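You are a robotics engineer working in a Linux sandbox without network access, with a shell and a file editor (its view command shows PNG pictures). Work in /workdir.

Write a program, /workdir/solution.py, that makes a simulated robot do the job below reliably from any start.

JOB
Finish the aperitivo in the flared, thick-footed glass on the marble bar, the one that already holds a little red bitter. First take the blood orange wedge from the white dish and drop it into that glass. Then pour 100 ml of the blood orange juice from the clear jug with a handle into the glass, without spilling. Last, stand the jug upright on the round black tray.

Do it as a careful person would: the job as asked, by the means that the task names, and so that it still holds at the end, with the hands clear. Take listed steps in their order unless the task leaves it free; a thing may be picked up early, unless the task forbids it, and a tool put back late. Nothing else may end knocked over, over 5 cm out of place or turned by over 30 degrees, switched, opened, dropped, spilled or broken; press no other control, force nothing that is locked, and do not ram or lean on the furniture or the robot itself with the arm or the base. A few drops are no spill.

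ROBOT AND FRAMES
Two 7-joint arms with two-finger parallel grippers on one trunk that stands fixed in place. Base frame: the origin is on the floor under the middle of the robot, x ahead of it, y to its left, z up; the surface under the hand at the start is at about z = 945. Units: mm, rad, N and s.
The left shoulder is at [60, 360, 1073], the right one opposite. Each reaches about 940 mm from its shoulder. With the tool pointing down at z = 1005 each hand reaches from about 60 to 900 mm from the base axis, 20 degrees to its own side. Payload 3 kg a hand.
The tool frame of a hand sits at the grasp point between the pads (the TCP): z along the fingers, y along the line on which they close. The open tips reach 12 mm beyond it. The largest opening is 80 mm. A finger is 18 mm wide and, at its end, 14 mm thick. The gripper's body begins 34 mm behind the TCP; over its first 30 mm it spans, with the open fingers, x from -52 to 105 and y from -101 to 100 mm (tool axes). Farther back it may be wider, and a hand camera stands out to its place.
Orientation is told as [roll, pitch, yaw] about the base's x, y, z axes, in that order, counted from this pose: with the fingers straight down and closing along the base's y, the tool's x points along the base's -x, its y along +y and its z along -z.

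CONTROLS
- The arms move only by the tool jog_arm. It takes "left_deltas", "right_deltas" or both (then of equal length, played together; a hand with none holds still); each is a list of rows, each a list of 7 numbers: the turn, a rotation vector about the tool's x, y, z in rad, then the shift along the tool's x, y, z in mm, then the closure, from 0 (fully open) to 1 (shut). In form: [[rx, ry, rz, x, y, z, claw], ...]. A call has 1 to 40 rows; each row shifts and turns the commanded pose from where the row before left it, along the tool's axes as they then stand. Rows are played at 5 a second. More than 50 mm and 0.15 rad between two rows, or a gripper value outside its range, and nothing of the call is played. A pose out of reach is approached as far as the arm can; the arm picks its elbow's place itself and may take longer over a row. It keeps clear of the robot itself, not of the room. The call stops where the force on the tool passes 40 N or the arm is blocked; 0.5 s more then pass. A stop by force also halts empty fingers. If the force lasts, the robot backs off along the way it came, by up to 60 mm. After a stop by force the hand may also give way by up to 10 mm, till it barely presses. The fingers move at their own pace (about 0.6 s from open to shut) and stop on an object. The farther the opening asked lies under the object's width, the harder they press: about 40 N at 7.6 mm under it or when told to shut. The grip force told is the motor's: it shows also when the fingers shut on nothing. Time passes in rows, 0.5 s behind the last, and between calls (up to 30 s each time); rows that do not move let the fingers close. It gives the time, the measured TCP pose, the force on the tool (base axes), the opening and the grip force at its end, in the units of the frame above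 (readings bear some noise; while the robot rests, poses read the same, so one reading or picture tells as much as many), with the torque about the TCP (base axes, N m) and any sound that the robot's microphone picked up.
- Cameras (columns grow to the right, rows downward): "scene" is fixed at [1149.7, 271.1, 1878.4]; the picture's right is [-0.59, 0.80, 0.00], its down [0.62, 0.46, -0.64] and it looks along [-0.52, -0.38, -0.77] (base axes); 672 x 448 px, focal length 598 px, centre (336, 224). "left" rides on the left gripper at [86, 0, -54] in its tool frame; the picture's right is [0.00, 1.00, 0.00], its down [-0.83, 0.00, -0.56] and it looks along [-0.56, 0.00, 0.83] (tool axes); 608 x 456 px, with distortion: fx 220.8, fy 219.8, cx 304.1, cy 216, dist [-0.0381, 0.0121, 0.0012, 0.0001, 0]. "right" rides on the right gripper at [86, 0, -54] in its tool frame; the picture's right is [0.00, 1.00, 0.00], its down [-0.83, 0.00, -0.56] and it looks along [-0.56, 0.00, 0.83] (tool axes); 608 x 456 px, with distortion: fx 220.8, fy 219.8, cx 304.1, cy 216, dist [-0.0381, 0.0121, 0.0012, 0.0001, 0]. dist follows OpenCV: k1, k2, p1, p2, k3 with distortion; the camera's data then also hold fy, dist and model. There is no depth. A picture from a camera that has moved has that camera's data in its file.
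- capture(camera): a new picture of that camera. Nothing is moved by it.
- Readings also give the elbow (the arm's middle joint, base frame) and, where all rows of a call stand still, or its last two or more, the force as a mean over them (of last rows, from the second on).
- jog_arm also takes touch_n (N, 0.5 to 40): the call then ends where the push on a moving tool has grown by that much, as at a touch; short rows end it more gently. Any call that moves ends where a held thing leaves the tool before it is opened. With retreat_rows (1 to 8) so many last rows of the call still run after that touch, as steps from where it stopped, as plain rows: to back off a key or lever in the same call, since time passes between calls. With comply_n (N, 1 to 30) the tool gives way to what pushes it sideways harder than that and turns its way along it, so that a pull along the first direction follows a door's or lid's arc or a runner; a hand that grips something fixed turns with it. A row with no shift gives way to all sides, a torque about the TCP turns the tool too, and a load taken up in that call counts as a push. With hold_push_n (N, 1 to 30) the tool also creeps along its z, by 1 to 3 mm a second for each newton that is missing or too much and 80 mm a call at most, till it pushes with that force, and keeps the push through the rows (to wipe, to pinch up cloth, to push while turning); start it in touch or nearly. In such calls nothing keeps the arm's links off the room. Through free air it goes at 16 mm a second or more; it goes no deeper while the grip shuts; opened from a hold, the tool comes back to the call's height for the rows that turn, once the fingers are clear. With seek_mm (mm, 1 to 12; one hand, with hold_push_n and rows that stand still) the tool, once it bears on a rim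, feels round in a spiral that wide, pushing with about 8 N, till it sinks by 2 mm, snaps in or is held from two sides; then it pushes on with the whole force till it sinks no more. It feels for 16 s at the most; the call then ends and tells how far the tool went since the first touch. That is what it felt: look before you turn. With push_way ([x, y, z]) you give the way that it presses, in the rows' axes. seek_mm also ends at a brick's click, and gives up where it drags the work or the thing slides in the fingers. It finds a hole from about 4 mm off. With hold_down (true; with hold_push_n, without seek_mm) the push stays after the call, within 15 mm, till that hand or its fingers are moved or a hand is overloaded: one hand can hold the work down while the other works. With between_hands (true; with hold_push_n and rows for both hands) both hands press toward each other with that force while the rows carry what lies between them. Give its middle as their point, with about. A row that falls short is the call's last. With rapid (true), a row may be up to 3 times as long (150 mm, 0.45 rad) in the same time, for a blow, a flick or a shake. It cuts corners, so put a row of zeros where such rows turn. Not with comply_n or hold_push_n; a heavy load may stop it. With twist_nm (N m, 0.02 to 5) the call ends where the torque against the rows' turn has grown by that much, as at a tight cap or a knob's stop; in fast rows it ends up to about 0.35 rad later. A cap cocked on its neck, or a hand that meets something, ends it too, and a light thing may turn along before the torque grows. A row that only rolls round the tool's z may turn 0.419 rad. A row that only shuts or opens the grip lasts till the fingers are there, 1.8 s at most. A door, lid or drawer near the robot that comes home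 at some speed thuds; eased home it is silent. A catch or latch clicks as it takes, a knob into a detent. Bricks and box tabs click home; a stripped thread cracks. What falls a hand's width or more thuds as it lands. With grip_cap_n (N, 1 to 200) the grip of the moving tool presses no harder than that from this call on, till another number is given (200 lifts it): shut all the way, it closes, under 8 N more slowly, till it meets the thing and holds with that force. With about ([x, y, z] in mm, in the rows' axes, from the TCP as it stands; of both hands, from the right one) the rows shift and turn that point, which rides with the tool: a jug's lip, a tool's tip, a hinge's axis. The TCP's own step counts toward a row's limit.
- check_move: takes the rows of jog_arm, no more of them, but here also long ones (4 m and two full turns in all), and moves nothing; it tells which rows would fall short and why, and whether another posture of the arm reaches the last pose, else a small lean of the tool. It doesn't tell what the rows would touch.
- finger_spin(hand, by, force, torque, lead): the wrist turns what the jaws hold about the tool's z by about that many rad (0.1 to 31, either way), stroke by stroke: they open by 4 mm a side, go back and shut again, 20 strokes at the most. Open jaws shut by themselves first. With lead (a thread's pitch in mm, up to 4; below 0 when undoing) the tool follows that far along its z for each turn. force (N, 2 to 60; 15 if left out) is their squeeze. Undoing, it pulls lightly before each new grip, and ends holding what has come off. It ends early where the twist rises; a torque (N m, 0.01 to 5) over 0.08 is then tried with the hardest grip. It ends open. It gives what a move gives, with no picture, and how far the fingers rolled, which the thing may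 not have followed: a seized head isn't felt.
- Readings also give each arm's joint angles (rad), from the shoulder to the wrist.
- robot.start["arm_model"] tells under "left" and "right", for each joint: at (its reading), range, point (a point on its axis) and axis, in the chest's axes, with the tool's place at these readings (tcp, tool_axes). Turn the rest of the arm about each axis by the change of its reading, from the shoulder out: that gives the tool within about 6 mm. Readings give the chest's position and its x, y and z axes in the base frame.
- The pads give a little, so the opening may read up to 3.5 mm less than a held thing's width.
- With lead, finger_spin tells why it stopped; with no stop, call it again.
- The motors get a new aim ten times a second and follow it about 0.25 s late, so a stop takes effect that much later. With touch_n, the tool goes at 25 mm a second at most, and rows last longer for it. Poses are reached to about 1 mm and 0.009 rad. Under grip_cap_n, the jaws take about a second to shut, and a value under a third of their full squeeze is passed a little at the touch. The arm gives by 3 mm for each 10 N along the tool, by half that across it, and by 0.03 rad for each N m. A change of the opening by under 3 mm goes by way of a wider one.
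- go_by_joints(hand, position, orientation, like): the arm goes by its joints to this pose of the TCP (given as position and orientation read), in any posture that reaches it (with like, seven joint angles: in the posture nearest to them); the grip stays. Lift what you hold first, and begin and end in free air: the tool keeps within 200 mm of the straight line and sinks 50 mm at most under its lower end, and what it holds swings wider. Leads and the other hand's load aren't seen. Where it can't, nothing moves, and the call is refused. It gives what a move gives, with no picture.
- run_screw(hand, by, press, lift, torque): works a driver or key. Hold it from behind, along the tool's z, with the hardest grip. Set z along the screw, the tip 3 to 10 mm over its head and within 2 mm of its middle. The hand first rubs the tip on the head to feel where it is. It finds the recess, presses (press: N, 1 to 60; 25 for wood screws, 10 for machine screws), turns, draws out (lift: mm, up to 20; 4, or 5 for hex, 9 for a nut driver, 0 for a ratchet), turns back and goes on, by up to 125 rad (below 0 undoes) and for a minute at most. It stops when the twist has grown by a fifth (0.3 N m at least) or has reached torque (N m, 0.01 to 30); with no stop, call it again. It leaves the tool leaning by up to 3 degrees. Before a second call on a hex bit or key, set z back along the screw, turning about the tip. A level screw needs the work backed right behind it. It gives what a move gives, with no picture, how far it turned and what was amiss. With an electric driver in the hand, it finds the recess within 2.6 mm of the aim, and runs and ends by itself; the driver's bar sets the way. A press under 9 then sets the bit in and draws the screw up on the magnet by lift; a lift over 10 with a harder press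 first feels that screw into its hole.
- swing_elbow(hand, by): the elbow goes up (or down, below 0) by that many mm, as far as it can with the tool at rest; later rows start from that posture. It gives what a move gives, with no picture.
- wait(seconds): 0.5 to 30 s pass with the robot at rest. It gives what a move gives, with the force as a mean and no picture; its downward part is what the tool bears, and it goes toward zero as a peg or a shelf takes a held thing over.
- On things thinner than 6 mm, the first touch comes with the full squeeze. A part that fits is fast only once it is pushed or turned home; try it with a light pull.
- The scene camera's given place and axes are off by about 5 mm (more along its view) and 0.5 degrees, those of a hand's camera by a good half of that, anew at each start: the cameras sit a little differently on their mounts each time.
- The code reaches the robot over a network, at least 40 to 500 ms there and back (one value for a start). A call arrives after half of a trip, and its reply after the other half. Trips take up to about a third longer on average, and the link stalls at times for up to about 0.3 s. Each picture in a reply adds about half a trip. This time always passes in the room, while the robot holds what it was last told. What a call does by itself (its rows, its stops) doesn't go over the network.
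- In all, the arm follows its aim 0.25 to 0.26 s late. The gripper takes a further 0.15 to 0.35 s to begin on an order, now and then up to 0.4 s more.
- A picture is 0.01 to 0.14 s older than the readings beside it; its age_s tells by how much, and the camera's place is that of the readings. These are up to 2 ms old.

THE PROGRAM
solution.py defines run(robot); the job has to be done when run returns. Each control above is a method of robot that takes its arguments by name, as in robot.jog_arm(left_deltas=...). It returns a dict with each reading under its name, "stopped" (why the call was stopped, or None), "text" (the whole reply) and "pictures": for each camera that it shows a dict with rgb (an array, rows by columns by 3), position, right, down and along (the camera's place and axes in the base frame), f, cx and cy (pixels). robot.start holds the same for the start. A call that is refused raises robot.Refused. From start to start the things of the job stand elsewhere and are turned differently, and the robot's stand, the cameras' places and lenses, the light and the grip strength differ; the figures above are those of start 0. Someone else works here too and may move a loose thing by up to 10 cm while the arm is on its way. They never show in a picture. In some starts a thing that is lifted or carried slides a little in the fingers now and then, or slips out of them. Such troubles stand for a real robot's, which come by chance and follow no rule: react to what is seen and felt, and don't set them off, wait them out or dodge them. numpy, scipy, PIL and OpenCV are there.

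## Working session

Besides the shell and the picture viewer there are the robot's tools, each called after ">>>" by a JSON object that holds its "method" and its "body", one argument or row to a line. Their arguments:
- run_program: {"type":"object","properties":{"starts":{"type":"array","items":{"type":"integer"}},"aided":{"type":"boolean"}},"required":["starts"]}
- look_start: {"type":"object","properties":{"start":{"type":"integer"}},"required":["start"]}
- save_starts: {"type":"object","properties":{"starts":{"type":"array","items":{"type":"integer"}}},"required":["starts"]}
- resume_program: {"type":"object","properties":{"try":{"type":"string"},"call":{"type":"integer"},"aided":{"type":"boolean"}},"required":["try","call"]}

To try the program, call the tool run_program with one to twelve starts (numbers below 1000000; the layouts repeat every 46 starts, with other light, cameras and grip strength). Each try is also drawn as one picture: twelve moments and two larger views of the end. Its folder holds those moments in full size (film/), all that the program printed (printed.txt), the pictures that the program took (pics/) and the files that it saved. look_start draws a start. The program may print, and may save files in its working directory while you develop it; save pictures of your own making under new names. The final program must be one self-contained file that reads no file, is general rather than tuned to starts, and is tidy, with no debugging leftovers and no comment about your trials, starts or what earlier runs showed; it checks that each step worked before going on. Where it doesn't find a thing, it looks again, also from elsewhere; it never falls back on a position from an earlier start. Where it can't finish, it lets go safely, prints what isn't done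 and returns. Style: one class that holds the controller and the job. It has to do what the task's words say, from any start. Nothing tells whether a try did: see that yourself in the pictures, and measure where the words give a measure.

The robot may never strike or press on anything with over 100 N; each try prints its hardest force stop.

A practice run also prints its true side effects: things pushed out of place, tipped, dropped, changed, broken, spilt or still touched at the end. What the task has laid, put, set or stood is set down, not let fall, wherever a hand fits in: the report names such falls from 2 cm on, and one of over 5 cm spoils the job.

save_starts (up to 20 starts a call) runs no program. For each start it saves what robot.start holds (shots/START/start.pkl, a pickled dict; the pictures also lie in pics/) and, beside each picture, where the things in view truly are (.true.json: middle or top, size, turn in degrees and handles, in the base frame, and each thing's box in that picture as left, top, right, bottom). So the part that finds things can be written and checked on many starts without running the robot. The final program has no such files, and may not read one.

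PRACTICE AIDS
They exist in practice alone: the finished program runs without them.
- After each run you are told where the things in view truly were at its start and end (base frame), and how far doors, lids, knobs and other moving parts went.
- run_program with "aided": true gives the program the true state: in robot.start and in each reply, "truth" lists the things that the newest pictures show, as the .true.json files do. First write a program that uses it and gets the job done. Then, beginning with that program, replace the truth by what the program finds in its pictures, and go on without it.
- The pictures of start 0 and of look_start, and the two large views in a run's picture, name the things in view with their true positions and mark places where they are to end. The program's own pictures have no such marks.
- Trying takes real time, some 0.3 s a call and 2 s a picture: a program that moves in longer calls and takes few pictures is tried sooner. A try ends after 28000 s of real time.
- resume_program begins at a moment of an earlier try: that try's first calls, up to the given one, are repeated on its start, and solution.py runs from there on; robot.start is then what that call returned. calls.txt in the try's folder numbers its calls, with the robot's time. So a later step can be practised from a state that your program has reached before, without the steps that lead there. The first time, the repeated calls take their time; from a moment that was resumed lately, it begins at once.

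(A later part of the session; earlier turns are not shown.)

```bash
cd /workdir; ls; wc -l src/*; cat dev/b.sh; cat dev/bx.sh; cat dev/stub.py
```

```text
__pycache__
dev
pics
runs
shots
solution.py
src
src_021
src_022
src_aided
start0
  174 src/p0_head.py
  162 src/p1_arm.py
  254 src/p2_plan.py
  185 src/p3_see.py
  464 src/p4_job.py
 1239 total
cd /workdir; cat src/p0_head.py src/p1_arm.py src/p2_plan.py src/p3_see.py src/p4_job.py dev/stub.py > solution.py; python -m py_compile solution.py; date
cd /workdir; cat src/p0_head.py src/p1_arm.py src/p2_plan.py src/p3_see.py src/p4_job.py dev/stub.py dev/model.py dev/res.py dev/$1 > solution.py; python -m py_compile solution.py; date


import pickle, time, functools
_LOG = []
def log(*a):
    with open('log.txt', 'a') as f: print(*a, file=f)
_print = print
def print(*a, **k):
    _print(*a, **k)
    if 'file' not in k: log(*a)
def _fmt(v):
    if isinstance(v, np.ndarray):
        if v.shape == (4, 4): return '<%s %.1f>' % (np.round(v[:3, 3], 1), bearing(v[:2, 0]) / DEG)
        return str(np.round(v, 1)) if v.size < 8 else '..'
    if isinstance(v, (float, np.floating)): return '%.2f' % v
    if isinstance(v, (tuple, list)): return '(' + ', '.join(_fmt(x) for x in v[:6]) + ')'
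    if isinstance(v, dict): return '..' if 'rgb' in v else ' '.join(k + '=' + _fmt(x) for k, x in v.items())
    return str(v)[:70]
class Dev(Aperitivo):
    count = 0
    known = {}
    def __init__(self, robot):
        Aperitivo.__init__(self, robot)
        for name in ('find_tray', 'find_jug', 'find_wedge', 'find_glass', 'locate_glass', 'locate_jug', 'locate_wedge', 'peel_in_glass', 'jug_is_in_place', 'see_jug', 'see_tray', 'feel_hold', 'release_jug',
                     'plan_jug', 'plan_wedge', 'watch', 'weigh_jug', 'lower_jug', 'let_go', 'check_wedge', 'take_jug', 'shift_jug', 'view'):
            setattr(self, name, self.wrap(name, getattr(self, name)))
    def wrap(self, name, f):
        def g(*a, **k):
            if name == 'locate_glass' and isinstance(getattr(self, 'dbg', None), dict): log('   dash', _fmt(self.dbg))
            self.dbg = Aperitivo.dbg = None; del self.dbg
            r = f(*a, **k)
            extra = self.opening(a[0]) if name == 'check_wedge' else self.opening(self.holder) if self.holder else ''
            if not (name == 'view' and r): log('%.0f #%d' % (self.state['time'], self.count), name, _fmt(r), '|', _fmt(self.dbg), extra)
            return r
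        return g
    def dose(self, *a):
        Aperitivo.dose(self, *a); log('   dash', _fmt(self.dbg)); self.dbg = None
    def jog(self, hand, poses, *a, **k):
        stop = Aperitivo.jog(self, hand, poses, *a, **k)
        if stop: log('%.0f' % self.state['time'], 'STOP', hand, stop[:90], _fmt(self.aim[hand]), 'goal', _fmt(poses[-1]))
        if self.state.get('sound'): log('   sound', self.state['sound'])
        return stop
    def capture(self, c):
        if self.holder: self.jug = self.measured(self.holder) @ np.linalg.inv(self.hold)
        o = self.robot.capture(camera=c); self.count += 1
        t = o.get('truth')
        if t:
            if isinstance(t, dict): t = t.get('things', t)
            for k in t: self.known[k['name']] = k
        pickle.dump(dict(pic=o['pictures'][c], truth=dict(self.known), state={k: v for k, v in self.state.items() if k not in ('pictures', 'text', 'truth')},
                         me={k: getattr(self, k) for k in ('jug', 'glass', 'tray', 'dish', 'wedge', 'holder', 'hold', 'poured')}, hold=self.hold, holder=self.holder), open(f'c{self.count:02d}_{c}.pkl', 'wb'))
        if self.holder and t and any(k['name'] == 'juice jug' for k in t):
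            j = self.known['juice jug']; want = self.jug
            log('     truth off', np.round(want[:3,:3].T @ (np.array(j['centre']) - carry(want, [[-22.5, 0, 75]])[0])).astype(int), 'tilt', round(j['tilt'] - np.degrees(np.arccos(min(1, want[2, 2]))),1), 'yaw', round(wrapped(j['yaw'] * DEG - bearing(want[:2, 0])) / DEG))
        return develop(o['pictures'][c])


def run(robot):
    Dev(robot).work()
```

```bash
cd /workdir; cat src/p0_head.py src/p1_arm.py src/p2_plan.py
```

```text
"""Finishes the aperitivo: wedge into the glass, 100 ml of juice on top, jug onto the tray.

Lengths are in mm, angles in rad, forces in N. A pose is a 4 x 4 matrix in the base frame.
"""
import contextlib
import itertools
import warnings

import cv2
import numpy as np
from scipy import ndimage
from scipy.optimize import brentq, least_squares
from scipy.spatial.transform import Rotation

DEG = np.pi / 180
HANDS = ("right", "left")
BAR, BAR_MIDDLE, BAR_REACH = 945.0, (600, 0), (440, 840)
TOOL_DOWN = np.diag([-1.0, 1.0, -1.0])

# The jug's frame stands on the middle of its base; the handle is on its -x side.
JUG_RADIUS, JUG_HEIGHT = 46.5, 150.0
TOP_BAR, HANDLE_OUT = 129.0, 89.0
HOOK_OUT, HOOK_SKEW = 58.0, 20 * DEG
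GLASS_RADIUS, GLASS_RIM = 44.0, BAR + 127
DISH_RADIUS, DISH_FLOOR, DISH_RIM = 80.0, BAR + 5, BAR + 24
TRAY_RADIUS, TRAY_FLOOR, TRAY_RIM = 175.0, BAR + 5, BAR + 24
JUICE_RADIUS, JUICE_FLOOR, JUICE_DEPTH, JUICE_FALL = 42.0, 3.0, 82.0, 18.0
BITTER, DRINK, DRINK_RISE = BAR + 43, BAR + 80, 24.0

# 100 ml of juice weigh this much. In the full jug it reaches the lip at BRIM degrees; each further one pours PER_DEGREE.
DOSE, BRIM, PER_DEGREE = 1.0, 56.8, 0.165
# The tilts, in degrees, at which the jug hangs freely from the hook and at which it is carried.
HANGING, CARRIED = 47.0, 40.0
ROLL_LIFTS = 0, 3, 4, 5, 5
# The degrees by which a dash holds back while the jug's sag in the fingers has not been measured.
SAG_UNFELT, SAG_AFTER_SLIDE = 2.2, 5.0

# Balls (x, y, z, radius) that cover the hand in the tool frame, the right forearm in the wrist's, and the jug.
TOOL_BALLS = np.array([[0, 0, -8, 14], [0, 70, -62, 31], [0, -70, -62, 31], [0, 0, -66, 34], [86, 0, -56, 24],
                       [-34, 0, -52, 20], [0, 0, -140, 52], [0, 0, -205, 56], [0, 0, -265, 52]], float)
ARM_BALLS = np.array([[0, 0, 0, 64], [0, 80, 0, 60], [0, 88, -60, 44], [0, 80, -120, 44], [0, 45, -180, 58],
                      [0, 0, -230, 66], [0, 0, -300, 70]], float)
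JUG_BALLS = np.array([[27, 0, 12, 10], [-27, 0, 12, 10], [0, 27, 12, 10], [0, -27, 12, 10],
                      [0, 0, 50, 36], [0, 0, 80, 36], [0, 0, 110, 36]], float)
ROLLING_BALLS = np.array([[38, 0, 40, 12], [0, 0, 75, 54], [0, 0, 110, 54], [25, 0, 135, 36]], float)
WEDGE_BALLS = np.array([[20, 0, 0, 18], [-20, 0, 0, 18]], float)
GRIPPER_ROW, SHARED_REACH = 385, 520
CAMERA, CAMERA_LEAN = np.array([86.0, 0, -54]), 34 * DEG


def shift(x=0.0, y=0.0, z=0.0):
    pose = np.eye(4)
    pose[:3, 3] = x, y, z
    return pose


def turn(axis, angle):
    """Turns about the axis numbered 0, 1 or 2, for one angle or an array of them."""
    angle = np.asarray(angle, float)
    pose = np.tile(np.eye(4), angle.shape + (1, 1))
    i, j = (axis + 1) % 3, (axis + 2) % 3
    pose[..., i, i] = pose[..., j, j] = np.cos(angle)
    pose[..., j, i] = np.sin(angle)
    pose[..., i, j] = -np.sin(angle)
    return pose


def pointing(place, heading, pitch):
    """A tool pose with the fingers pitched below the heading and the camera on top."""
    return shift(*place) @ turn(2, heading) @ turn(1, np.pi / 2 + pitch) @ turn(2, np.pi)


def carry(pose, points):
    return np.asarray(points, float) @ pose[..., :3, :3].swapaxes(-1, -2) + pose[..., None, :3, 3]


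def gap(a, b):
    """The shift and the rotation vector from pose a to pose b, in base axes."""
    spin = Rotation.from_matrix(b[..., :3, :3] @ a[..., :3, :3].swapaxes(-1, -2)).as_rotvec()
    return b[..., :3, 3] - a[..., :3, 3], spin


def in_steps(poses, mm, rad):
    """The straight ways from pose to pose, cut into even steps."""
    steps = []
    for a, b in zip(poses, poses[1:]):
        way, spin = gap(a, b)
        count = max(1, int(np.ceil(max(np.linalg.norm(way) / mm, np.linalg.norm(spin) / rad))))
        parts = np.arange(1, count + 1)[:, None] / count
        block = np.tile(a, (count, 1, 1))
        block[:, :3, :3] = Rotation.from_rotvec(spin * parts).as_matrix() @ a[:3, :3]
        block[:, :3, 3] += way * parts
        steps.extend(block)
    return steps


def bearing(vector):
    return np.arctan2(vector[1], vector[0])


def wrapped(angle):
    return (angle + np.pi) % (2 * np.pi) - np.pi


def project(picture, points):
    """The pixels at which a picture shows points; far outside it for points that it can't show."""
    offset = np.asarray(points, float) - picture["position"]
    depth = np.maximum(offset @ picture["along"], 1e-3)
    x, y = (np.clip(offset @ picture[axis] / depth, -3, 3) for axis in ("right", "down"))
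    k1, k2, p1, p2, k3 = picture.get("dist", np.zeros(5))
    r2 = x * x + y * y
    bend = 1 + r2 * (k1 + r2 * (k2 + r2 * k3))
    x, y = x * bend + 2 * p1 * x * y + p2 * (r2 + 2 * x * x), y * bend + p1 * (r2 + 2 * y * y) + 2 * p2 * x * y
    return np.stack([picture["f"] * x + picture["cx"], picture.get("fy", picture["f"]) * y + picture["cy"]], -1)


def develop(picture):
    """Adds layers in which the marble counts as white, whatever the light and the camera."""
    rgb = cv2.GaussianBlur(picture["rgb"].astype(np.float32), (0, 0), 0.6)
    pixels = rgb[::4, ::4].reshape(-1, 3)
    pixels = pixels[pixels.max(1) <= max(250, np.median(pixels.max(1)))]
    marble = np.median(pixels[pixels.min(1) >= np.percentile(pixels.min(1), 65)], 0)
    r, g, b = np.moveaxis(rgb / (marble + 1), 2, 0)
    tint, yellow, light = (r - g) / (r + 0.08), (g - b) / (r + 0.08), np.log((r + g + b) / 3 + 0.06)
    seen = np.ones_like(light)
    if "dist" in picture:
        seen[GRIPPER_ROW:] = 0
    return dict(picture, tint=tint, light=light, seen=seen, dark=np.clip((-0.4 - light) / 0.4, 0, 1),
                red=np.clip((tint - 0.3) / 0.25, 0, 1), orange=np.clip(np.minimum(yellow - 0.1, tint - 0.15) / 0.1, 0, 1))


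def level_grid(middle, reach, step):
    """Points of the level plane round a middle, as rows along y and columns along x."""
    x, y = np.meshgrid(*(np.arange(-(half // step), half // step + 1) * step for half in np.broadcast_to(reach, 2)))
    return np.dstack([x, y, 0 * x]) + middle


def sample(picture, layer, grid):
    """A layer's values at a two-dimensional array of points."""
    return cv2.remap(layer, project(picture, grid).astype(np.float32), None, cv2.INTER_LINEAR)


def ring_mean(flat, inner, outer, step, weight=np.ones_like):
    """For each place of a level grid, the mean over a ring round it, weighted by a function of the bearing."""
    x, y, _ = np.moveaxis(level_grid(0, outer, step), 2, 0)
    ring = (np.hypot(x, y) >= inner) & (np.hypot(x, y) <= outer)
    kernel = ring * weight(np.arctan2(y, x)) / ring.sum()
    return cv2.filter2D(flat, -1, kernel.astype(np.float32), borderType=cv2.BORDER_CONSTANT)


def peak(score, grid):
    best = np.unravel_index(score.argmax(), score.shape)
    return score[best], grid[best]


def circle(middle, radius, count=24):
    angles = np.arange(count) * 2 * np.pi / count
    return np.c_[radius * np.cos(angles), radius * np.sin(angles), np.zeros(count)] + middle


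class Aperitivo:
    def __init__(self, robot):
        self.robot = robot
        self.state = robot.start
        self.aim = {hand: self.measured(hand) for hand in HANDS}
        self.claw = {hand: 0.0 for hand in HANDS}
        self.limits = np.array(robot.start["arm_model"]["right"]["range"], float).T
        self.shoulder = {hand: np.add(robot.start["arm_model"][hand]["point"][0], robot.start["chest position"])
                         for hand in HANDS}
        self.jug = self.glass = self.tray = self.dish = self.wedge = None
        self.holder = self.hold = self.felt = self.lift = self.full = None
        self.way_back = {hand: [] for hand in HANDS}
        self.attempt, self.poured, self.doubt = 0, 0.0, 0.0

    # ------------------------------------------------------------------ the arm's geometry

    @staticmethod
    def mirror(hand):
        return np.array([1, 1, 1, 1, 1, 1, 1] if hand == "right" else [-1, 1, -1, 1, -1, 1, -1])

    def links(self, hand, joints):
        """The frames of the seven joints and of the tool, for an array of postures."""
        joints = joints * self.mirror(hand)
        offsets = [self.shoulder[hand], (0, 0, 0), (0, 0, 0), (82.5, 0, 316), (-82.5, 0, 384), (0, 0, 0), (-88, 0, 207)]
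        frames, frame = [], np.eye(4)
        for k, offset in enumerate(offsets):
            frame = frame @ shift(*offset) @ turn(1 if k % 2 else 2, joints[:, k])
            frames.append(frame)
        return np.stack(frames, 1)

    def postures(self, hand, pose, count=90):
        """Postures that reach a pose, solved in closed form for a sweep of the last joint."""
        low, high = self.limits
        q7 = np.linspace(low[6], high[6], count) * self.mirror(hand)[6]
        wrist = (pose @ turn(2, -q7))[:, :3, :3]
        reach = pose[:3, 3] - self.shoulder[hand] - wrist @ [-88, 0, 207]
        upper, fore = np.hypot(82.5, 316), np.hypot(82.5, 384)
        found = []
        with np.errstate(invalid="ignore"):
            q4 = np.arccos(((reach ** 2).sum(1) - upper ** 2 - fore ** 2) / (2 * upper * fore))
            q4 += np.arctan2(82.5, 316) + np.arctan2(82.5, 384)
            w = turn(1, -q4)[:, :3, :3] @ [82.5, 0, 316] + [-82.5, 0, 384]
            u = np.einsum("nji,nj->ni", wrist, reach)
            roll = np.arcsin(-u[:, 1] / w[:, 0])
            for q5 in (roll, wrapped(np.pi - roll)):
                q6 = wrapped(np.arctan2(w[:, 0] * np.cos(q5), w[:, 2]) - np.arctan2(u[:, 0], u[:, 2]) - 1.3) + 1.3
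                arm = wrist @ (turn(1, -q6) @ turn(2, -q5) @ turn(1, -q4))[:, :3, :3]
                for way in (1, -1):
                    q1 = np.arctan2(way * arm[:, 1, 2], way * arm[:, 0, 2])
                    q3 = np.arctan2(way * arm[:, 2, 1], -way * arm[:, 2, 0])
                    found.append(np.c_[q1, way * np.arccos(arm[:, 2, 2]), q3, q4, q5, q6, q7] * self.mirror(hand))
            found = np.vstack(found)
            return found[((found > low) & (found < high)).all(1) & (np.abs(found[:, 0]) < 1.7)]

    def obstacles(self, *leave_out):
        """What stands on the bar, as upright rings (x, y, inner radius, outer radius, top)."""
        rings = {}
        if self.jug is not None:
            rings["jug"] = (*self.jug[:2, 3], 0, JUG_RADIUS + 5, BAR + JUG_HEIGHT)
        if self.glass is not None:
            rings["glass"] = (*self.glass[:2], 0, GLASS_RADIUS, GLASS_RIM)
        if self.tray is not None:
            rings["tray"] = (*self.tray[:2], TRAY_RADIUS - 12, TRAY_RADIUS, TRAY_RIM)
        if self.dish is not None:
            rings["dish"] = (*self.dish[:2], 0, DISH_RADIUS + 10, DISH_RIM)
            rings["bar tools"] = (self.dish[0], self.dish[1] + 450, 0, 300, BAR + 110)
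            rings["bottles"] = (self.dish[0] + 100, self.dish[1] + 700, 0, 350, BAR + 350)
        return np.array([ring for name, ring in rings.items() if name not in leave_out]).reshape(-1, 5)

    def bulk(self, hand, joints, load=None):
        """Centres and radii of balls round the hand, what it holds, the forearm and, last, the elbow."""
        frames = self.links(hand, joints)
        balls = TOOL_BALLS if load is None else np.vstack([TOOL_BALLS, load])
        forearm = carry(frames[:, 4], ARM_BALLS[:, :3] * self.mirror(hand)[1:4])
        centres = np.concatenate([carry(frames[:, 6], balls[:, :3]), forearm, frames[:, 3:4, :3, 3]], 1)
        return centres, np.r_[balls[:, 3], ARM_BALLS[:, 3], 100]

    def ease(self, hand, joints, rings, load=None):
        """Rates postures by the room left to joint limits, the bar, the trunk and the things; above 0 is possible."""
        centres, radii = self.bulk(hand, joints, load)
        elbow = centres[:, -1]
        room = centres[..., 2] - BAR - radii
        room[:, 0] = np.inf
        for x, y, inner, outer, top in rings:
            out = np.hypot(centres[..., 0] - x, centres[..., 1] - y)
            beside = np.maximum(np.maximum(out - outer, inner - out), 0)
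            room = np.minimum(room, np.hypot(beside, np.maximum(centres[..., 2] - top, 0)) - radii)
        inward = (elbow[:, 1] - self.shoulder[hand][1]) * -np.sign(self.shoulder[hand][1])
        trunk = (centres[..., 0] - radii)[:, :-6].min(1) - 130
        low, high = self.limits
        # Turned far inward, the first link bulges toward the bar's edge.
        column = 2 * (1.3 - joints[:, 0])
        return np.minimum.reduce([(joints - low).min(1), (high - joints).min(1), joints[:, 3] - 0.5, room.min(1) / 25,
                                  column, trunk / 100, (300 - inward) / 150, (elbow[:, 2] - 1080) / 150])

    def rehearse(self, hand, joints, poses, rings, load=None):
        """Follows poses from each posture with the least joint motion, as the arm does.

        Returns the postures at the end and the worst rating on the way."""
        joints = np.array(joints, float).reshape(-1, 7)
        rating = np.ones(len(joints))
        for pose in in_steps(poses, 30, 0.1):
            alive = rating > 0
            if not alive.any():
                break
            now = joints[alive]
            for _ in range(2):
                frames = self.links(hand, now)
                axes = np.stack([frames[:, k, :3, 1 if k % 2 else 2] for k in range(7)], 1) * self.mirror(hand)[:, None]
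                jacobian = np.concatenate([np.cross(axes, frames[:, 6:, :3, 3] - frames[:, :, :3, 3]) / 300, axes], 2)
                way, spin = gap(frames[:, 6], pose)
                miss = np.c_[way / 300, spin]
                square = jacobian.swapaxes(1, 2) @ jacobian + 1e-4 * np.eye(6)
                now = now + (jacobian @ np.linalg.solve(square, miss[..., None]))[..., 0]
            smooth = (0.4 - np.abs(now - joints[alive]).max(1)) * 3
            rating[alive] = np.minimum.reduce([rating[alive], smooth, self.ease(hand, now, rings, load),
                                               1 - np.abs(miss).max(1) / 0.03])
            joints[alive] = now
        return joints, rating

    # ------------------------------------------------------------------ motion

    def measured(self, hand):
        pose = shift(*self.state[hand + "_position"])
        pose[:3, :3] = Rotation.from_euler("xyz", self.state[hand + "_orientation"]).as_matrix() @ TOOL_DOWN
        return pose

    def joints(self, hand):
        return np.array(self.state[hand + "_joint angles"], float)

    def opening(self, hand):
        return self.state[hand + "_opening"]

    def jog(self, hand, poses, mm=40.0, rad=0.12, **options):
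        """Moves through the poses; returns why the arm stopped early, or None."""
        steps = [self.aim[hand]] + in_steps([self.aim[hand], *poses], mm, rad)
        rows = []
        for a, b in zip(steps, steps[1:]):
            way, spin = gap(a, b)
            rows.append([*(spin @ a[:3, :3]).tolist(), *(way @ a[:3, :3]).tolist(), self.claw[hand]])
        for first in range(0, len(rows), 40):
            self.state = self.robot.jog_arm(**{hand + "_deltas": rows[first:first + 40]}, **options)
            self.aim[hand] = steps[min(first + 40, len(rows))]
            way, spin = gap(self.aim[hand], self.measured(hand))
< truncated lines 305-326 >
...th warnings.catch_warnings():
            warnings.simplefilter("ignore")
            angles = Rotation.from_matrix(pose[:3, :3] @ TOOL_DOWN).as_euler("xyz")
        order = dict(hand=hand, position=pose[:3, 3].tolist(), orientation=angles.tolist(), like=posture.tolist())
        try:
            self.state = self.robot.go_by_joints(**order)
        except self.robot.Refused:
            self.state = self.robot.go_by_joints(**order)
        self.aim[hand] = self.measured(hand)
        if self.state["stopped"]:
            raise RuntimeError(self.state["stopped"])
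    # ------------------------------------------------------------------ planning

    def entries(self, hand, pose, rings, most=16):
        """A spread of roomy postures for a pose that the arm can swing into, with their ratings."""
        joints = self.postures(hand, pose)
        if not len(joints):
            return joints, np.zeros(0)
        rating = self.ease(hand, joints, rings)
        order = [k for k in np.argsort(-rating) if rating[k] > 0.1]
        chosen = []
        for k in order:
            if len(chosen) < most and all(np.abs(joints[k] - joints[j]).max() > 0.15 for j in chosen):
                chosen.append(k)
        joints, rating = joints[chosen], rating[chosen]
        for part in np.linspace(0.15, 0.9, 6):
            midway = self.joints(hand) * (1 - part) + joints * part
            rating = np.minimum(rating, self.ease(hand, midway, rings) + 0.2)
        return joints, rating - 0.01 * np.abs(joints - self.joints(hand)).max(1, initial=0)

    @staticmethod
    def hook(side):
        """The tool's pose in the jug's frame: level, from one side, with the jaws above and below the top bar."""
        level = pointing((-HOOK_OUT, 0, TOP_BAR), -side * (np.pi / 2 - HOOK_SKEW), 0)
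        return level @ turn(2, side * np.pi / 2)

    @staticmethod
    def way_in(held):
        """From high above to the hold on the handle; the finger goes through the middle of the loop."""
        before = held @ shift(6, 0, -55)
        return [shift(z=150) @ before, before, held @ shift(6), held]

    @staticmethod
    def way_up(jug, drawn=0):
        """Jug poses from standing to carried above the glass's rim.

        It is first rolled on its front edge till it nearly hangs, so that it can't swing far if the handle slides.
        Where the reach is short, the edge is drawn back meanwhile."""
        roll = [jug @ shift(JUG_RADIUS - drawn * part, 0, lift) @ turn(1, part * CARRIED * DEG) @ shift(-JUG_RADIUS)
                for part, lift in zip(np.linspace(0, 1, len(ROLL_LIFTS)), ROLL_LIFTS)]
        return [*roll, shift(z=GLASS_RIM + 20 - jug[2, 3]) @ roll[-1]]

    def tipped(self, heading, tilt):
        """The jug's pose at a tilt in degrees, with the lip opposite the handle drawing in over the glass."""
        knots = CARRIED, HANGING, 55, 75
        back, up = np.interp(tilt, knots, [22, 4, -8, -4]), np.interp(tilt, knots, [60, 57, 48, 30])
        return (shift(*self.glass[:2], GLASS_RIM + up) @ turn(2, heading) @ shift(-back) @ turn(1, tilt * DEG)
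                @ shift(-JUG_RADIUS, 0, -JUG_HEIGHT))

    def way_to_glass(self, heading):
        """Jug poses from above the glass's rim to the steepest that a pour takes."""
        tilts = [self.tipped(heading, tilt) for tilt in (CARRIED, HANGING, 55, 72)]
        return [shift(z=80) @ tilts[0], *tilts]

    @staticmethod
    def jug_load(grip, balls=JUG_BALLS):
        return np.c_[carry(np.linalg.inv(grip), balls[:, :3]), balls[:, 3]]

    def plan_pour(self, hand, joints, start, grip):
        """For each heading of the pour: (heading, postures above the glass, ratings)."""
        rings, load = self.obstacles("jug"), self.jug_load(grip)
        side = -np.sign(grip[1, 2])
        plans = []
        for swing in (45, 60, 30, 75):
            heading = bearing(self.glass[:2] - self.shoulder[hand][:2]) + side * swing * DEG
            way = [pose @ grip for pose in self.way_to_glass(heading)]
            ready, rating = self.rehearse(hand, joints, [start, way[0]], rings, load)
            if rating.max() > 0:
                plans.append((heading, ready, np.minimum(rating, self.rehearse(hand, ready, way, rings, load)[1])))
        return plans

    def plan_landing(self, hand, joints, start, grip):
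        """The best (rating, way up from there) for standing the jug on the tray, and each posture's best rating."""
        rings, load = self.obstacles("jug"), self.jug_load(grip, ROLLING_BALLS)
        side = -np.sign(grip[1, 2])
        outward = bearing(self.tray - self.shoulder[hand])
        best, ratings = (0, None), np.zeros(len(joints))
        for off, drawn in ((0, 0), (-35, 0), (35, 0), (-70, 0), (-35, 90), (-70, 90)):
            handicap = (abs(off) + drawn / 3) / 1000
            for swing in (30, 0, 45, 15, 60, -30, 120, 150):
                jug = shift(*self.tray[:2], TRAY_FLOOR) @ turn(2, outward) @ shift(off) @ turn(2, side * swing * DEG)
                way = self.way_up(jug, drawn)
                down = [pose @ grip for pose in way[::-1]]
                there, rating = self.rehearse(hand, joints, [start, *down], rings, load)
                if rating.max() > handicap:
                    out = self.rehearse(hand, there, self.way_in(down[-1])[::-1], rings)[1]
                    rating = np.minimum(rating, out) - handicap
                    ratings = np.maximum(ratings, rating)
                    if rating.max() > best[0]:
                        best = rating.max(), way
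                if ratings.min() > 0.45 or best[0] > 0.6:
                    return best, ratings
            if best[0] > 0.35:
                break
        return best, ratings

    def plan_hook(self, hand, side, jug, pour):
        """Rates taking the jug with this hand from this side for what is left to do: (rating, posture)."""
        grip = self.hook(side)
        way = self.way_in(jug @ grip)
        rings = self.obstacles("jug")
        entries, rating = self.entries(hand, way[0], self.obstacles())
        if not len(entries):
            return 0, None
        joints, reached = self.rehearse(hand, entries, way, rings)
        up = [pose @ grip for pose in self.way_up(jug)]
        joints, lifted = self.rehearse(hand, joints, up, rings, self.jug_load(grip, ROLLING_BALLS))
        rating = np.minimum.reduce([rating, reached, lifted])
        keep = rating > 0.1
        if not keep.any():
            return 0, None
        entries, joints, rating, start = entries[keep], joints[keep], rating[keep], up[-1]
        if pour:
            plans = self.plan_pour(hand, joints, start, grip)
            if not plans:
                return 0, None
            heading, joints, poured = max(plans, key=lambda plan: np.minimum(plan[2], rating).max())
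            rating, start = np.minimum(rating, poured), self.way_to_glass(heading)[0] @ grip
            if rating.max() <= 0:
                return 0, None
        landed = self.plan_landing(hand, joints, start, grip)[1]
        rating = np.minimum(rating, np.where(landed > 0.12, landed + 0.2, 0.12 if pour else 0))
        return rating.max(), entries[rating.argmax()]

    def way_round(self, hand, goal, azimuth, flip):
        """Tool poses that pinch the jug's rim from above and carry the jug, just clear of the bar, to a goal pose."""
        pinch = turn(2, azimuth) @ shift(JUG_RADIUS - 2, 0, JUG_HEIGHT - 11) @ turn(2, flip * np.pi / 2) @ turn(1, np.pi)
        raised = shift(z=12) @ self.jug
        jugs = [self.jug, raised, *in_steps([raised, shift(z=12) @ goal], 20, 0.2), goal]
        tools = [jug @ pinch for jug in jugs]
        return [self.aloft(hand, tools[0]), shift(z=45) @ tools[0], *tools,
                shift(z=45) @ tools[-1], self.aloft(hand, tools[-1])]

    def aloft(self, hand, pose, height=140):
        """A pose well above the one given, drawn in toward the shoulder where the reach is short."""
        inward = self.shoulder[hand][:2] - pose[:2, 3]
        far = np.linalg.norm(inward)
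        return shift(*inward * max(0, far - 620) / far, height) @ pose

    def way_is_free(self, goal):
        """Whether the jug and its handle pass the other things on the way to a goal pose."""
        jugs = np.array([self.jug, *in_steps([self.jug, goal], 20, 0.2)])
        spots = carry(jugs, [[0, 0, 0], [-HANDLE_OUT, 0, 0]])
        for x, y, _, outer, top in self.obstacles("jug"):
            room = np.hypot(spots[..., 0] - x, spots[..., 1] - y) - outer - [JUG_RADIUS, 6]
            room = room.min(1) if top > DISH_RIM else room[:, 0]
            if room.min() < min(15, room[0] - 1):
                return False
        return True

    def plan_shift(self, goal):
        """The best (rating, hand, posture, tool poses) for taking the jug to a goal pose by its rim."""
        best = (0, None, None, None)
        rings = self.obstacles("jug")
        for hand in HANDS:
            for azimuth in np.array([20, 80, -40, 140, -140]) * DEG:
                for flip in (1, -1):
                    way = self.way_round(hand, goal, azimuth, flip)
                    entries, rating = self.entries(hand, way[0], self.obstacles(), most=4)
                    if len(entries):
                        rating = np.minimum(rating, self.rehearse(hand, entries, way, rings)[1])
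                        if rating.max() > best[0]:
                            best = rating.max(), hand, entries[rating.argmax()], way
                    if best[0] > 0.5:
                        return best
        return best

    def plan_jug(self, pour, enough):
        """Chooses how to take the jug, shifted first unless the rating is enough as it stands.

        Returns (hand, side, posture, plan of the shift or None)."""
        best = (0, None)
        for hand in HANDS:
            for side in (1, -1):
                rating, posture = self.plan_hook(hand, side, self.jug, pour)
                if rating > best[0]:
                    best = rating, (hand, side, posture, None)
        here = self.jug[:2, 3]
        places = [here + (x, y) for x in (0, -70, 70, -140, 140) for y in (0, -60, 60, -120, 120)]
        places = sorted((p for p in places if 470 < p[0] < 720), key=lambda p: np.linalg.norm(p - here))
        for tried, place in enumerate(places):
            for hand, side, swing in itertools.product(HANDS, (1, -1), (10 * DEG, -20 * DEG, 35 * DEG)):
                if best[0] > min(enough, 0.35 - 0.02 * tried):
                    break
                goal = shift(*place, BAR) @ turn(2, bearing(place - self.shoulder[hand][:2]) + side * swing)
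                if self.way_is_free(goal):
                    rating, posture = self.plan_hook(hand, side, goal, pour)
                    if 0.9 * rating > best[0] + 0.03:
                        shifting = self.plan_shift(goal)
                        if min(0.9 * rating, shifting[0]) > best[0]:
                            best = min(0.9 * rating, shifting[0]), (hand, side, posture, shifting)
        if best[1] is None:
            raise RuntimeError("no arm can take the jug where it stands")
        self.dbg = best[0]
        return best[1]

    def way_over_glass(self, hand, pitch, swing):
        """Tool poses that bring the wedge, end on, just over the glass; from the first the camera sees past it."""
        heading = bearing(self.glass[:2] - self.shoulder[hand][:2]) + swing
        ahead = np.array([np.cos(heading), np.sin(heading)])
        over = pointing((*self.glass[:2] - 2 * ahead, GLASS_RIM + 22), heading, pitch)
        return [shift(*-125 * ahead, 60) @ over, shift(z=30) @ over, over]

    def plan_drop(self, hand, joints, start):
        """The best (ratings of the postures, tool poses) for carrying the wedge over the glass."""
        best = np.zeros(len(joints)), None
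        for pitch, swing in itertools.product((35, 45, 25), (0, 15, -15, 30, -30, 45, -45)):
            way = self.way_over_glass(hand, pitch * DEG, swing * DEG)
            over, rating = self.rehearse(hand, joints, [start, *way[:2]], self.obstacles(), WEDGE_BALLS)
            rating = np.minimum(rating, self.rehearse(hand, over, way[1:], self.obstacles())[1])
            # A wedge that fell into the jug could not be had back.
            path = np.array(in_steps([start, *way], 15, np.pi))[:, :2, 3]
            rating *= np.interp(np.linalg.norm(path - self.jug[:2, 3], axis=1).min(), (40, 85), (0.4, 1))
            if rating.max() > best[0].max():
                best = rating, way
            if rating.max() > 0.4:
                break
        return best

    def plan_wedge(self):
        """Chooses (hand, posture, tool pose in the wedge's frame) for taking the wedge across its width, leaning if need be."""
        best = (0, None)
        for lean, hand, flip in itertools.product((0, 25 * DEG, -25 * DEG), HANDS[::-1], (0, np.pi)):
            grip = turn(2, flip) @ turn(1, np.pi + lean)
            above = shift(z=100) @ self.wedge @ grip
            way = [self.aloft(hand, above, 100), above, self.wedge @ grip]
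            entries, rating = self.entries(hand, way[0], self.obstacles(), most=8)
            if len(entries):
                joints, reached = self.rehearse(hand, entries, way + way[1::-1], self.obstacles("dish"))
                rating = np.minimum.reduce([rating, reached, self.plan_drop(hand, joints, way[0])[0]])
                rating = np.minimum(rating, 0.15) if lean else rating
                if rating.max() > best[0]:
                    best = rating.max(), (hand, entries[rating.argmax()], grip)
            if best[0] > (0.14 if lean else 0.35):
                break
        if best[1] is None:
            raise RuntimeError("no arm can bring the wedge to the glass")
        self.dbg = best[0]
        return best[1]

    def plan_views(self, hands, target, views, rings, screens):
        """Ways (hand, posture, tool pose) to aim a camera at a target past points that would hide it, the best first.

        A view is (swing, elevation, distance), the swing counted from the line to the shoulder; early ones are preferred."""
        plans = []
        for rank, ((swing, elevation, distance), hand) in enumerate(itertools.product(views, hands)):
            heading = bearing(target[:2] - self.shoulder[hand][:2]) + swing * DEG
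            camera = pointing(target, heading, elevation * DEG) @ shift(z=-distance)
            pose = camera @ turn(1, CAMERA_LEAN) @ shift(*-CAMERA)
            entries, rating = self.entries(hand, pose, rings, most=4)
            if len(entries) and rating.max() > 0:
                aside = np.linalg.norm(np.cross(np.reshape(screens, (-1, 3)) - target, camera[:3, 2]), axis=1)
                worth = min(rating.max(), 0.5) * 0.98 ** rank * np.interp(aside.min(initial=99), (30, 90), (0.3, 1))
                plans.append((worth, hand, entries[rating.argmax()], pose))
        return [plan[1:] for plan in sorted(plans, key=lambda plan: -plan[0])]
```

```bash
cd /workdir; cat src/p3_see.py
```

```text
    # ------------------------------------------------------------------ seeing

    def capture(self, camera):
        if self.holder:
            self.jug = self.measured(self.holder) @ np.linalg.inv(self.hold)
        return develop(self.robot.capture(camera=camera)["pictures"][camera])

    def without(self, picture, layer, thing):
        """A layer with the jug or the glass blanked out."""
        if getattr(self, thing) is None:
            return layer
        if thing == "jug":
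            hull = carry(self.jug, np.vstack([circle((0, 0, z), JUG_RADIUS + 8) for z in (-5, JUG_HEIGHT)]))
        else:
            hull = np.vstack([circle((*self.glass[:2], z), GLASS_RADIUS) for z in (BAR + 15, GLASS_RIM)])
        if ((hull - picture["position"]) @ picture["along"]).min() < 10:
            return layer
        return cv2.fillConvexPoly(layer.copy(), cv2.convexHull(project(picture, hull).astype(np.int32)), 0)

    @staticmethod
    def scan(pictures, layers, height, *rings):
        """For each place of the bar, the mean of the pictures' layers over level rings (inner, outer radius) round it."""
        grid = level_grid((*BAR_MIDDLE, height), BAR_REACH, 4)
        seen = [sample(picture, picture["seen"], grid) for picture in pictures]
        total = sum(sample(picture, layer, grid) * part for picture, layer, part in zip(pictures, layers, seen))
        return [ring_mean(total, *ring, 4) / np.maximum(ring_mean(sum(seen), *ring, 4), 1.5) for ring in rings]

    @staticmethod
    def best_places(score, least, count=1, aside=np.inf):
        """Yields the places of the bar with the best scores, no farther aside than given."""
        grid = level_grid((*BAR_MIDDLE, BAR), BAR_REACH, 4)
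        score = score * (np.abs(grid[..., 1]) < aside)
        for _ in range(count):
            best, place = peak(score, grid)
            Aperitivo.dbg = best
            if best > least:
                yield place
            score[np.linalg.norm(grid - place, axis=2) < 50] = 0

    def juice_depth(self):
        return JUICE_DEPTH - JUICE_FALL * self.poured / DOSE

    def find_tray(self, pictures):
        layers = [picture["dark"] for picture in pictures]
        disc, around = self.scan(pictures, layers, TRAY_RIM - 5, (0, TRAY_RADIUS - 5), (TRAY_RADIUS + 5, TRAY_RADIUS + 35))
        return next(self.best_places(disc - around, 0.45), None)

    def find_jug(self, pictures):
        """The juice's surface is a red disc with nothing red above it, and two pictures show a rim over it."""
        layers = [picture["red"] for picture in pictures]
        disc, around = self.scan(pictures, layers, BAR + self.juice_depth(), (0, 40), (50, 70))
        above, = self.scan(pictures, layers, BAR + JUG_HEIGHT, (0, 25))
        for place in self.best_places(disc - around - 0.5 * above, 0.25, 4):
            rims = [self.rim_score(picture, place + (0, 0, JUG_HEIGHT), JUG_RADIUS, 20)[0] for picture in pictures]
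            self.dbg = Aperitivo.dbg, np.sort([ndimage.maximum_filter(rim, 13) for rim in rims], 0)[-2:].mean(0).max()
            if np.sort([ndimage.maximum_filter(rim, 13) for rim in rims], 0)[-2:].mean(0).max() > 0.33:
                return place
        return None

    def find_wedge(self, pictures):
        """In the dish the peel is the one orange spot on the bar. Once it has fallen, the wedge may show just its flesh."""
        flesh, aside = (0, np.inf) if self.dish is None else (1, max(SHARED_REACH, self.dish[1] + 150))
        layers = [self.without(p, np.maximum(p["orange"], self.without(p, flesh * p["red"], "jug")), "glass") for p in pictures]
        disc, around = self.scan(pictures, layers, BAR + 22, (0, 22), (44, 60))
        above, = self.scan(pictures, layers, BAR + 120, (0, 22))
        return next(self.best_places(disc - 2 * around - 0.5 * above, 0.13, 1, aside), None)

    def find_glass(self, pictures):
        """The bitter is a small red spot with nothing red above it, and the last two pictures show a rim round it."""
        layers = [self.without(picture, picture["red"], "jug") for picture in pictures]
        disc, around = self.scan(pictures, layers, BITTER, (0, 24), (40, 60))
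        above, = self.scan(pictures, layers, GLASS_RIM + 10, (0, 24))
        guesses = [] if self.glass is None else [(self.glass, 120)]
        guesses += [(place, 50) for place in self.best_places(disc - 2 * around - above, 0.02, 5, SHARED_REACH)]
        for place, reach in guesses:
            glass = self.locate_glass(pictures[-2:], place, reach)
            if glass is not None:
                return glass
        return None

    @staticmethod
    def rim_score(picture, middle, radius, reach):
        """Round a middle: how well edges run along a level circle about each place, and the grid."""
        grid = level_grid(middle, reach + radius + 4, 1)
        light = cv2.GaussianBlur(sample(picture, picture["light"], grid), (0, 0), 0.8)
        dy, dx = np.gradient(light)
        xx, yy, xy = (cv2.GaussianBlur(part, (0, 0), 1.2) for part in (dx * dx, dy * dy, dx * dy))
        weight = sample(picture, picture["seen"], grid) / (xx + yy + 0.02 ** 2)
        score = (ring_mean((xx - yy) * weight, radius - 1.5, radius + 1.5, 1, lambda angle: np.cos(2 * angle))
                 + ring_mean(2 * xy * weight, radius - 1.5, radius + 1.5, 1, lambda angle: np.sin(2 * angle)))
        inner = (slice(int(radius) + 4, -int(radius) - 4),) * 2
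        return score[inner], grid[inner]

    def glass_score(self, picture, near, reach):
        """Round a place: how well the picture shows the glass's rim, a circle above a red disc, and the grid."""
        picture = dict(picture, seen=self.without(picture, picture["seen"], "jug"))
        score, grid = self.rim_score(picture, (*near[:2], GLASS_RIM), GLASS_RADIUS - 1, reach)
        drink = np.maximum(picture["red"], picture["orange"]) * picture["seen"]
        below = sample(picture, drink, level_grid((*near[:2], DRINK + DRINK_RISE * self.poured / DOSE), reach + 50, 1))
        return score + 0.5 * (ring_mean(below, 0, 26, 1) - ring_mean(below, 38, 50, 1))[50:-50, 50:-50], grid

    def locate_glass(self, pictures, near, reach):
        """The middle of the glass's rim, or None. Less is asked of a picture that shows it where it was."""
        scores, grids = zip(*(self.glass_score(picture, near, reach) for picture in pictures))
        if self.glass is not None:
            scores = scores + 0.12 * np.exp(-((grids[0] - self.glass) ** 2).sum(2) / 15 ** 2)
        scores = np.array([0.9 * ndimage.maximum_filter(score, 9) + 0.1 * score for score in scores])
        score, middle = peak(scores.max(0) + 0.3 * (scores.sum(0) - scores.max(0)), grids[0])
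        self.dbg = score, middle
        return middle if score > 0.5 else None

    def locate_jug(self, picture, near, reach):
        """The jug's pose from above, or None.

        The rim is a dark line, and the spout a dark patch a quarter turn from the faint handle."""
        score, grid = self.rim_score(picture, (*near[:2], near[2] + JUG_HEIGHT - 1), JUG_RADIUS, reach)
        juice = sample(picture, picture["red"], level_grid((*near[:2], near[2] + self.juice_depth()), reach + 40, 1))
        score, middle = peak(score + 0.3 * ring_mean(juice, 0, 40, 1)[40:-40, 40:-40], grid)
        if score < 0.6:
            return None

        def light(poses, points):
            return sample(picture, picture["light"], carry(poses, points))

        nudges = itertools.product(np.arange(-3, 3.1, 0.5), np.arange(-3, 3.1, 0.5), np.arange(-9, 9.1, 1.5))
        poses = np.array([shift(*middle + nudge) for nudge in nudges])
        inner, line, outer = (light(poses, circle(0, JUG_RADIUS + off, 72)) for off in (-3, 0, 3))
        rim = poses[np.clip(np.minimum(inner, outer) - line, -0.1, 1).mean(1).argmax()]
        poses = rim @ turn(2, np.arange(0, 360, 0.5) * DEG)
        patch = [(x, abs(x) * 0.6 - y, 0) for x in range(-15, 16, 3) for y in (46, 49, 52)]
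        beside = [(side * x, x * 0.5 - y, 0) for side in (1, -1) for x in (23, 26, 29) for y in (42, 45)]
        spout = np.clip(light(poses, beside).mean(1)[:, None] - light(poses, patch), -0.3, 0.8).mean(1)
        bar = [light(poses, [(-x, y, TOP_BAR - JUG_HEIGHT) for x in range(58, 84, 2)]) for y in (-9, -5, 5, 9)]
        handle = np.clip(np.minimum(bar[0] - bar[1], bar[3] - bar[2]), -0.15, 0.15).mean(1)
        fit = ndimage.gaussian_filter1d(spout + 4 * handle, 3, mode="wrap")
        self.dbg = score, fit.max()
        jug = poses[fit.argmax()]
        jug[2, 3] = near[2]
        return jug

    def floor_at(self, place):
        """The height of what a thing at this place stands on."""
        for middle, radius, floor in ((self.dish, DISH_RADIUS - 15, DISH_FLOOR), (self.tray, TRAY_RADIUS - 15, TRAY_FLOOR)):
            if middle is not None and np.linalg.norm(middle[:2] - place[:2]) < radius:
                return floor
        return BAR

    def peel_in_glass(self, picture):
        grid = level_grid((*self.glass[:2], BITTER + 35), GLASS_RADIUS, 1)
        inside = np.linalg.norm(grid[..., :2] - self.glass[:2], axis=2) < GLASS_RADIUS - 2
        self.dbg = sample(picture, picture["orange"], grid)[inside].sum()
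        return sample(picture, picture["orange"], grid)[inside].sum() > 40

    def locate_wedge(self, picture, near):
        """The wedge's pose from above, with x along its length, or None."""
        grid = level_grid((*near[:2], BAR + 22), 150, 1)
        colour = self.without(picture, np.maximum(picture["orange"], self.without(picture, picture["red"], "jug")), "glass")
        blobs, count = ndimage.label(ndimage.binary_closing(sample(picture, colour * picture["seen"], grid) > 0.4, iterations=3))
        peel = sample(picture, picture["orange"], grid)
        best = 0, None
        for blob in (blobs == k + 1 for k in range(count)):
            middle, sides, angle = cv2.minAreaRect(grid[blob][:, :2].astype(np.float32))
            score = (blob.sum() + 3 * peel[blob].sum()) * (50 < max(sides) < 110 and 15 < min(sides) < 65)
            if score > best[0]:
                spread = np.linalg.eigh(np.cov(grid[blob][:, :2].T))[1]
                self.dbg = sides, angle, blob.sum()
                best = score, shift(*middle, self.floor_at(middle) + 13.5) @ turn(2, bearing(spread[:, 1]))
        return best[1]

    def jug_is_in_place(self, picture):
        """Whether a picture from aside shows the juice's sides and bottom edge about where they are expected."""
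        eye = carry(np.linalg.inv(self.jug), [picture["position"]])[0]
        half = np.arccos(JUICE_RADIUS / np.hypot(*eye[:2]))
        sides = np.linspace(JUICE_FLOOR + 3, 52, 24)
        angles = bearing(eye) + half * np.r_[np.linspace(-1, 1, 60), np.repeat([-1, 1], len(sides))]
        heights = np.r_[np.full(60, JUICE_FLOOR), sides, sides]
        nudges = np.array(list(itertools.product(range(-20, 21), range(-20, 21), range(-6, 7, 2))))
        inside, outside = (sample(picture, picture["tint"], carry(self.jug, nudges[:, None] + np.c_[
            (JUICE_RADIUS + off) * np.cos(angles), (JUICE_RADIUS + off) * np.sin(angles),
            heights - off * (heights == JUICE_FLOOR)])) for off in (-1.2, 1.2))
        contrast = np.clip(inside - outside, -0.1, 0.25).mean(1)
        best = (contrast * (1 - 0.02 * ((nudges / (6, 6, 3)) ** 2).sum(1))).argmax()
        self.dbg = contrast[best], nudges[best]
        return contrast[best] > 0.09 and np.hypot(*nudges[best, :2]) < 14
```

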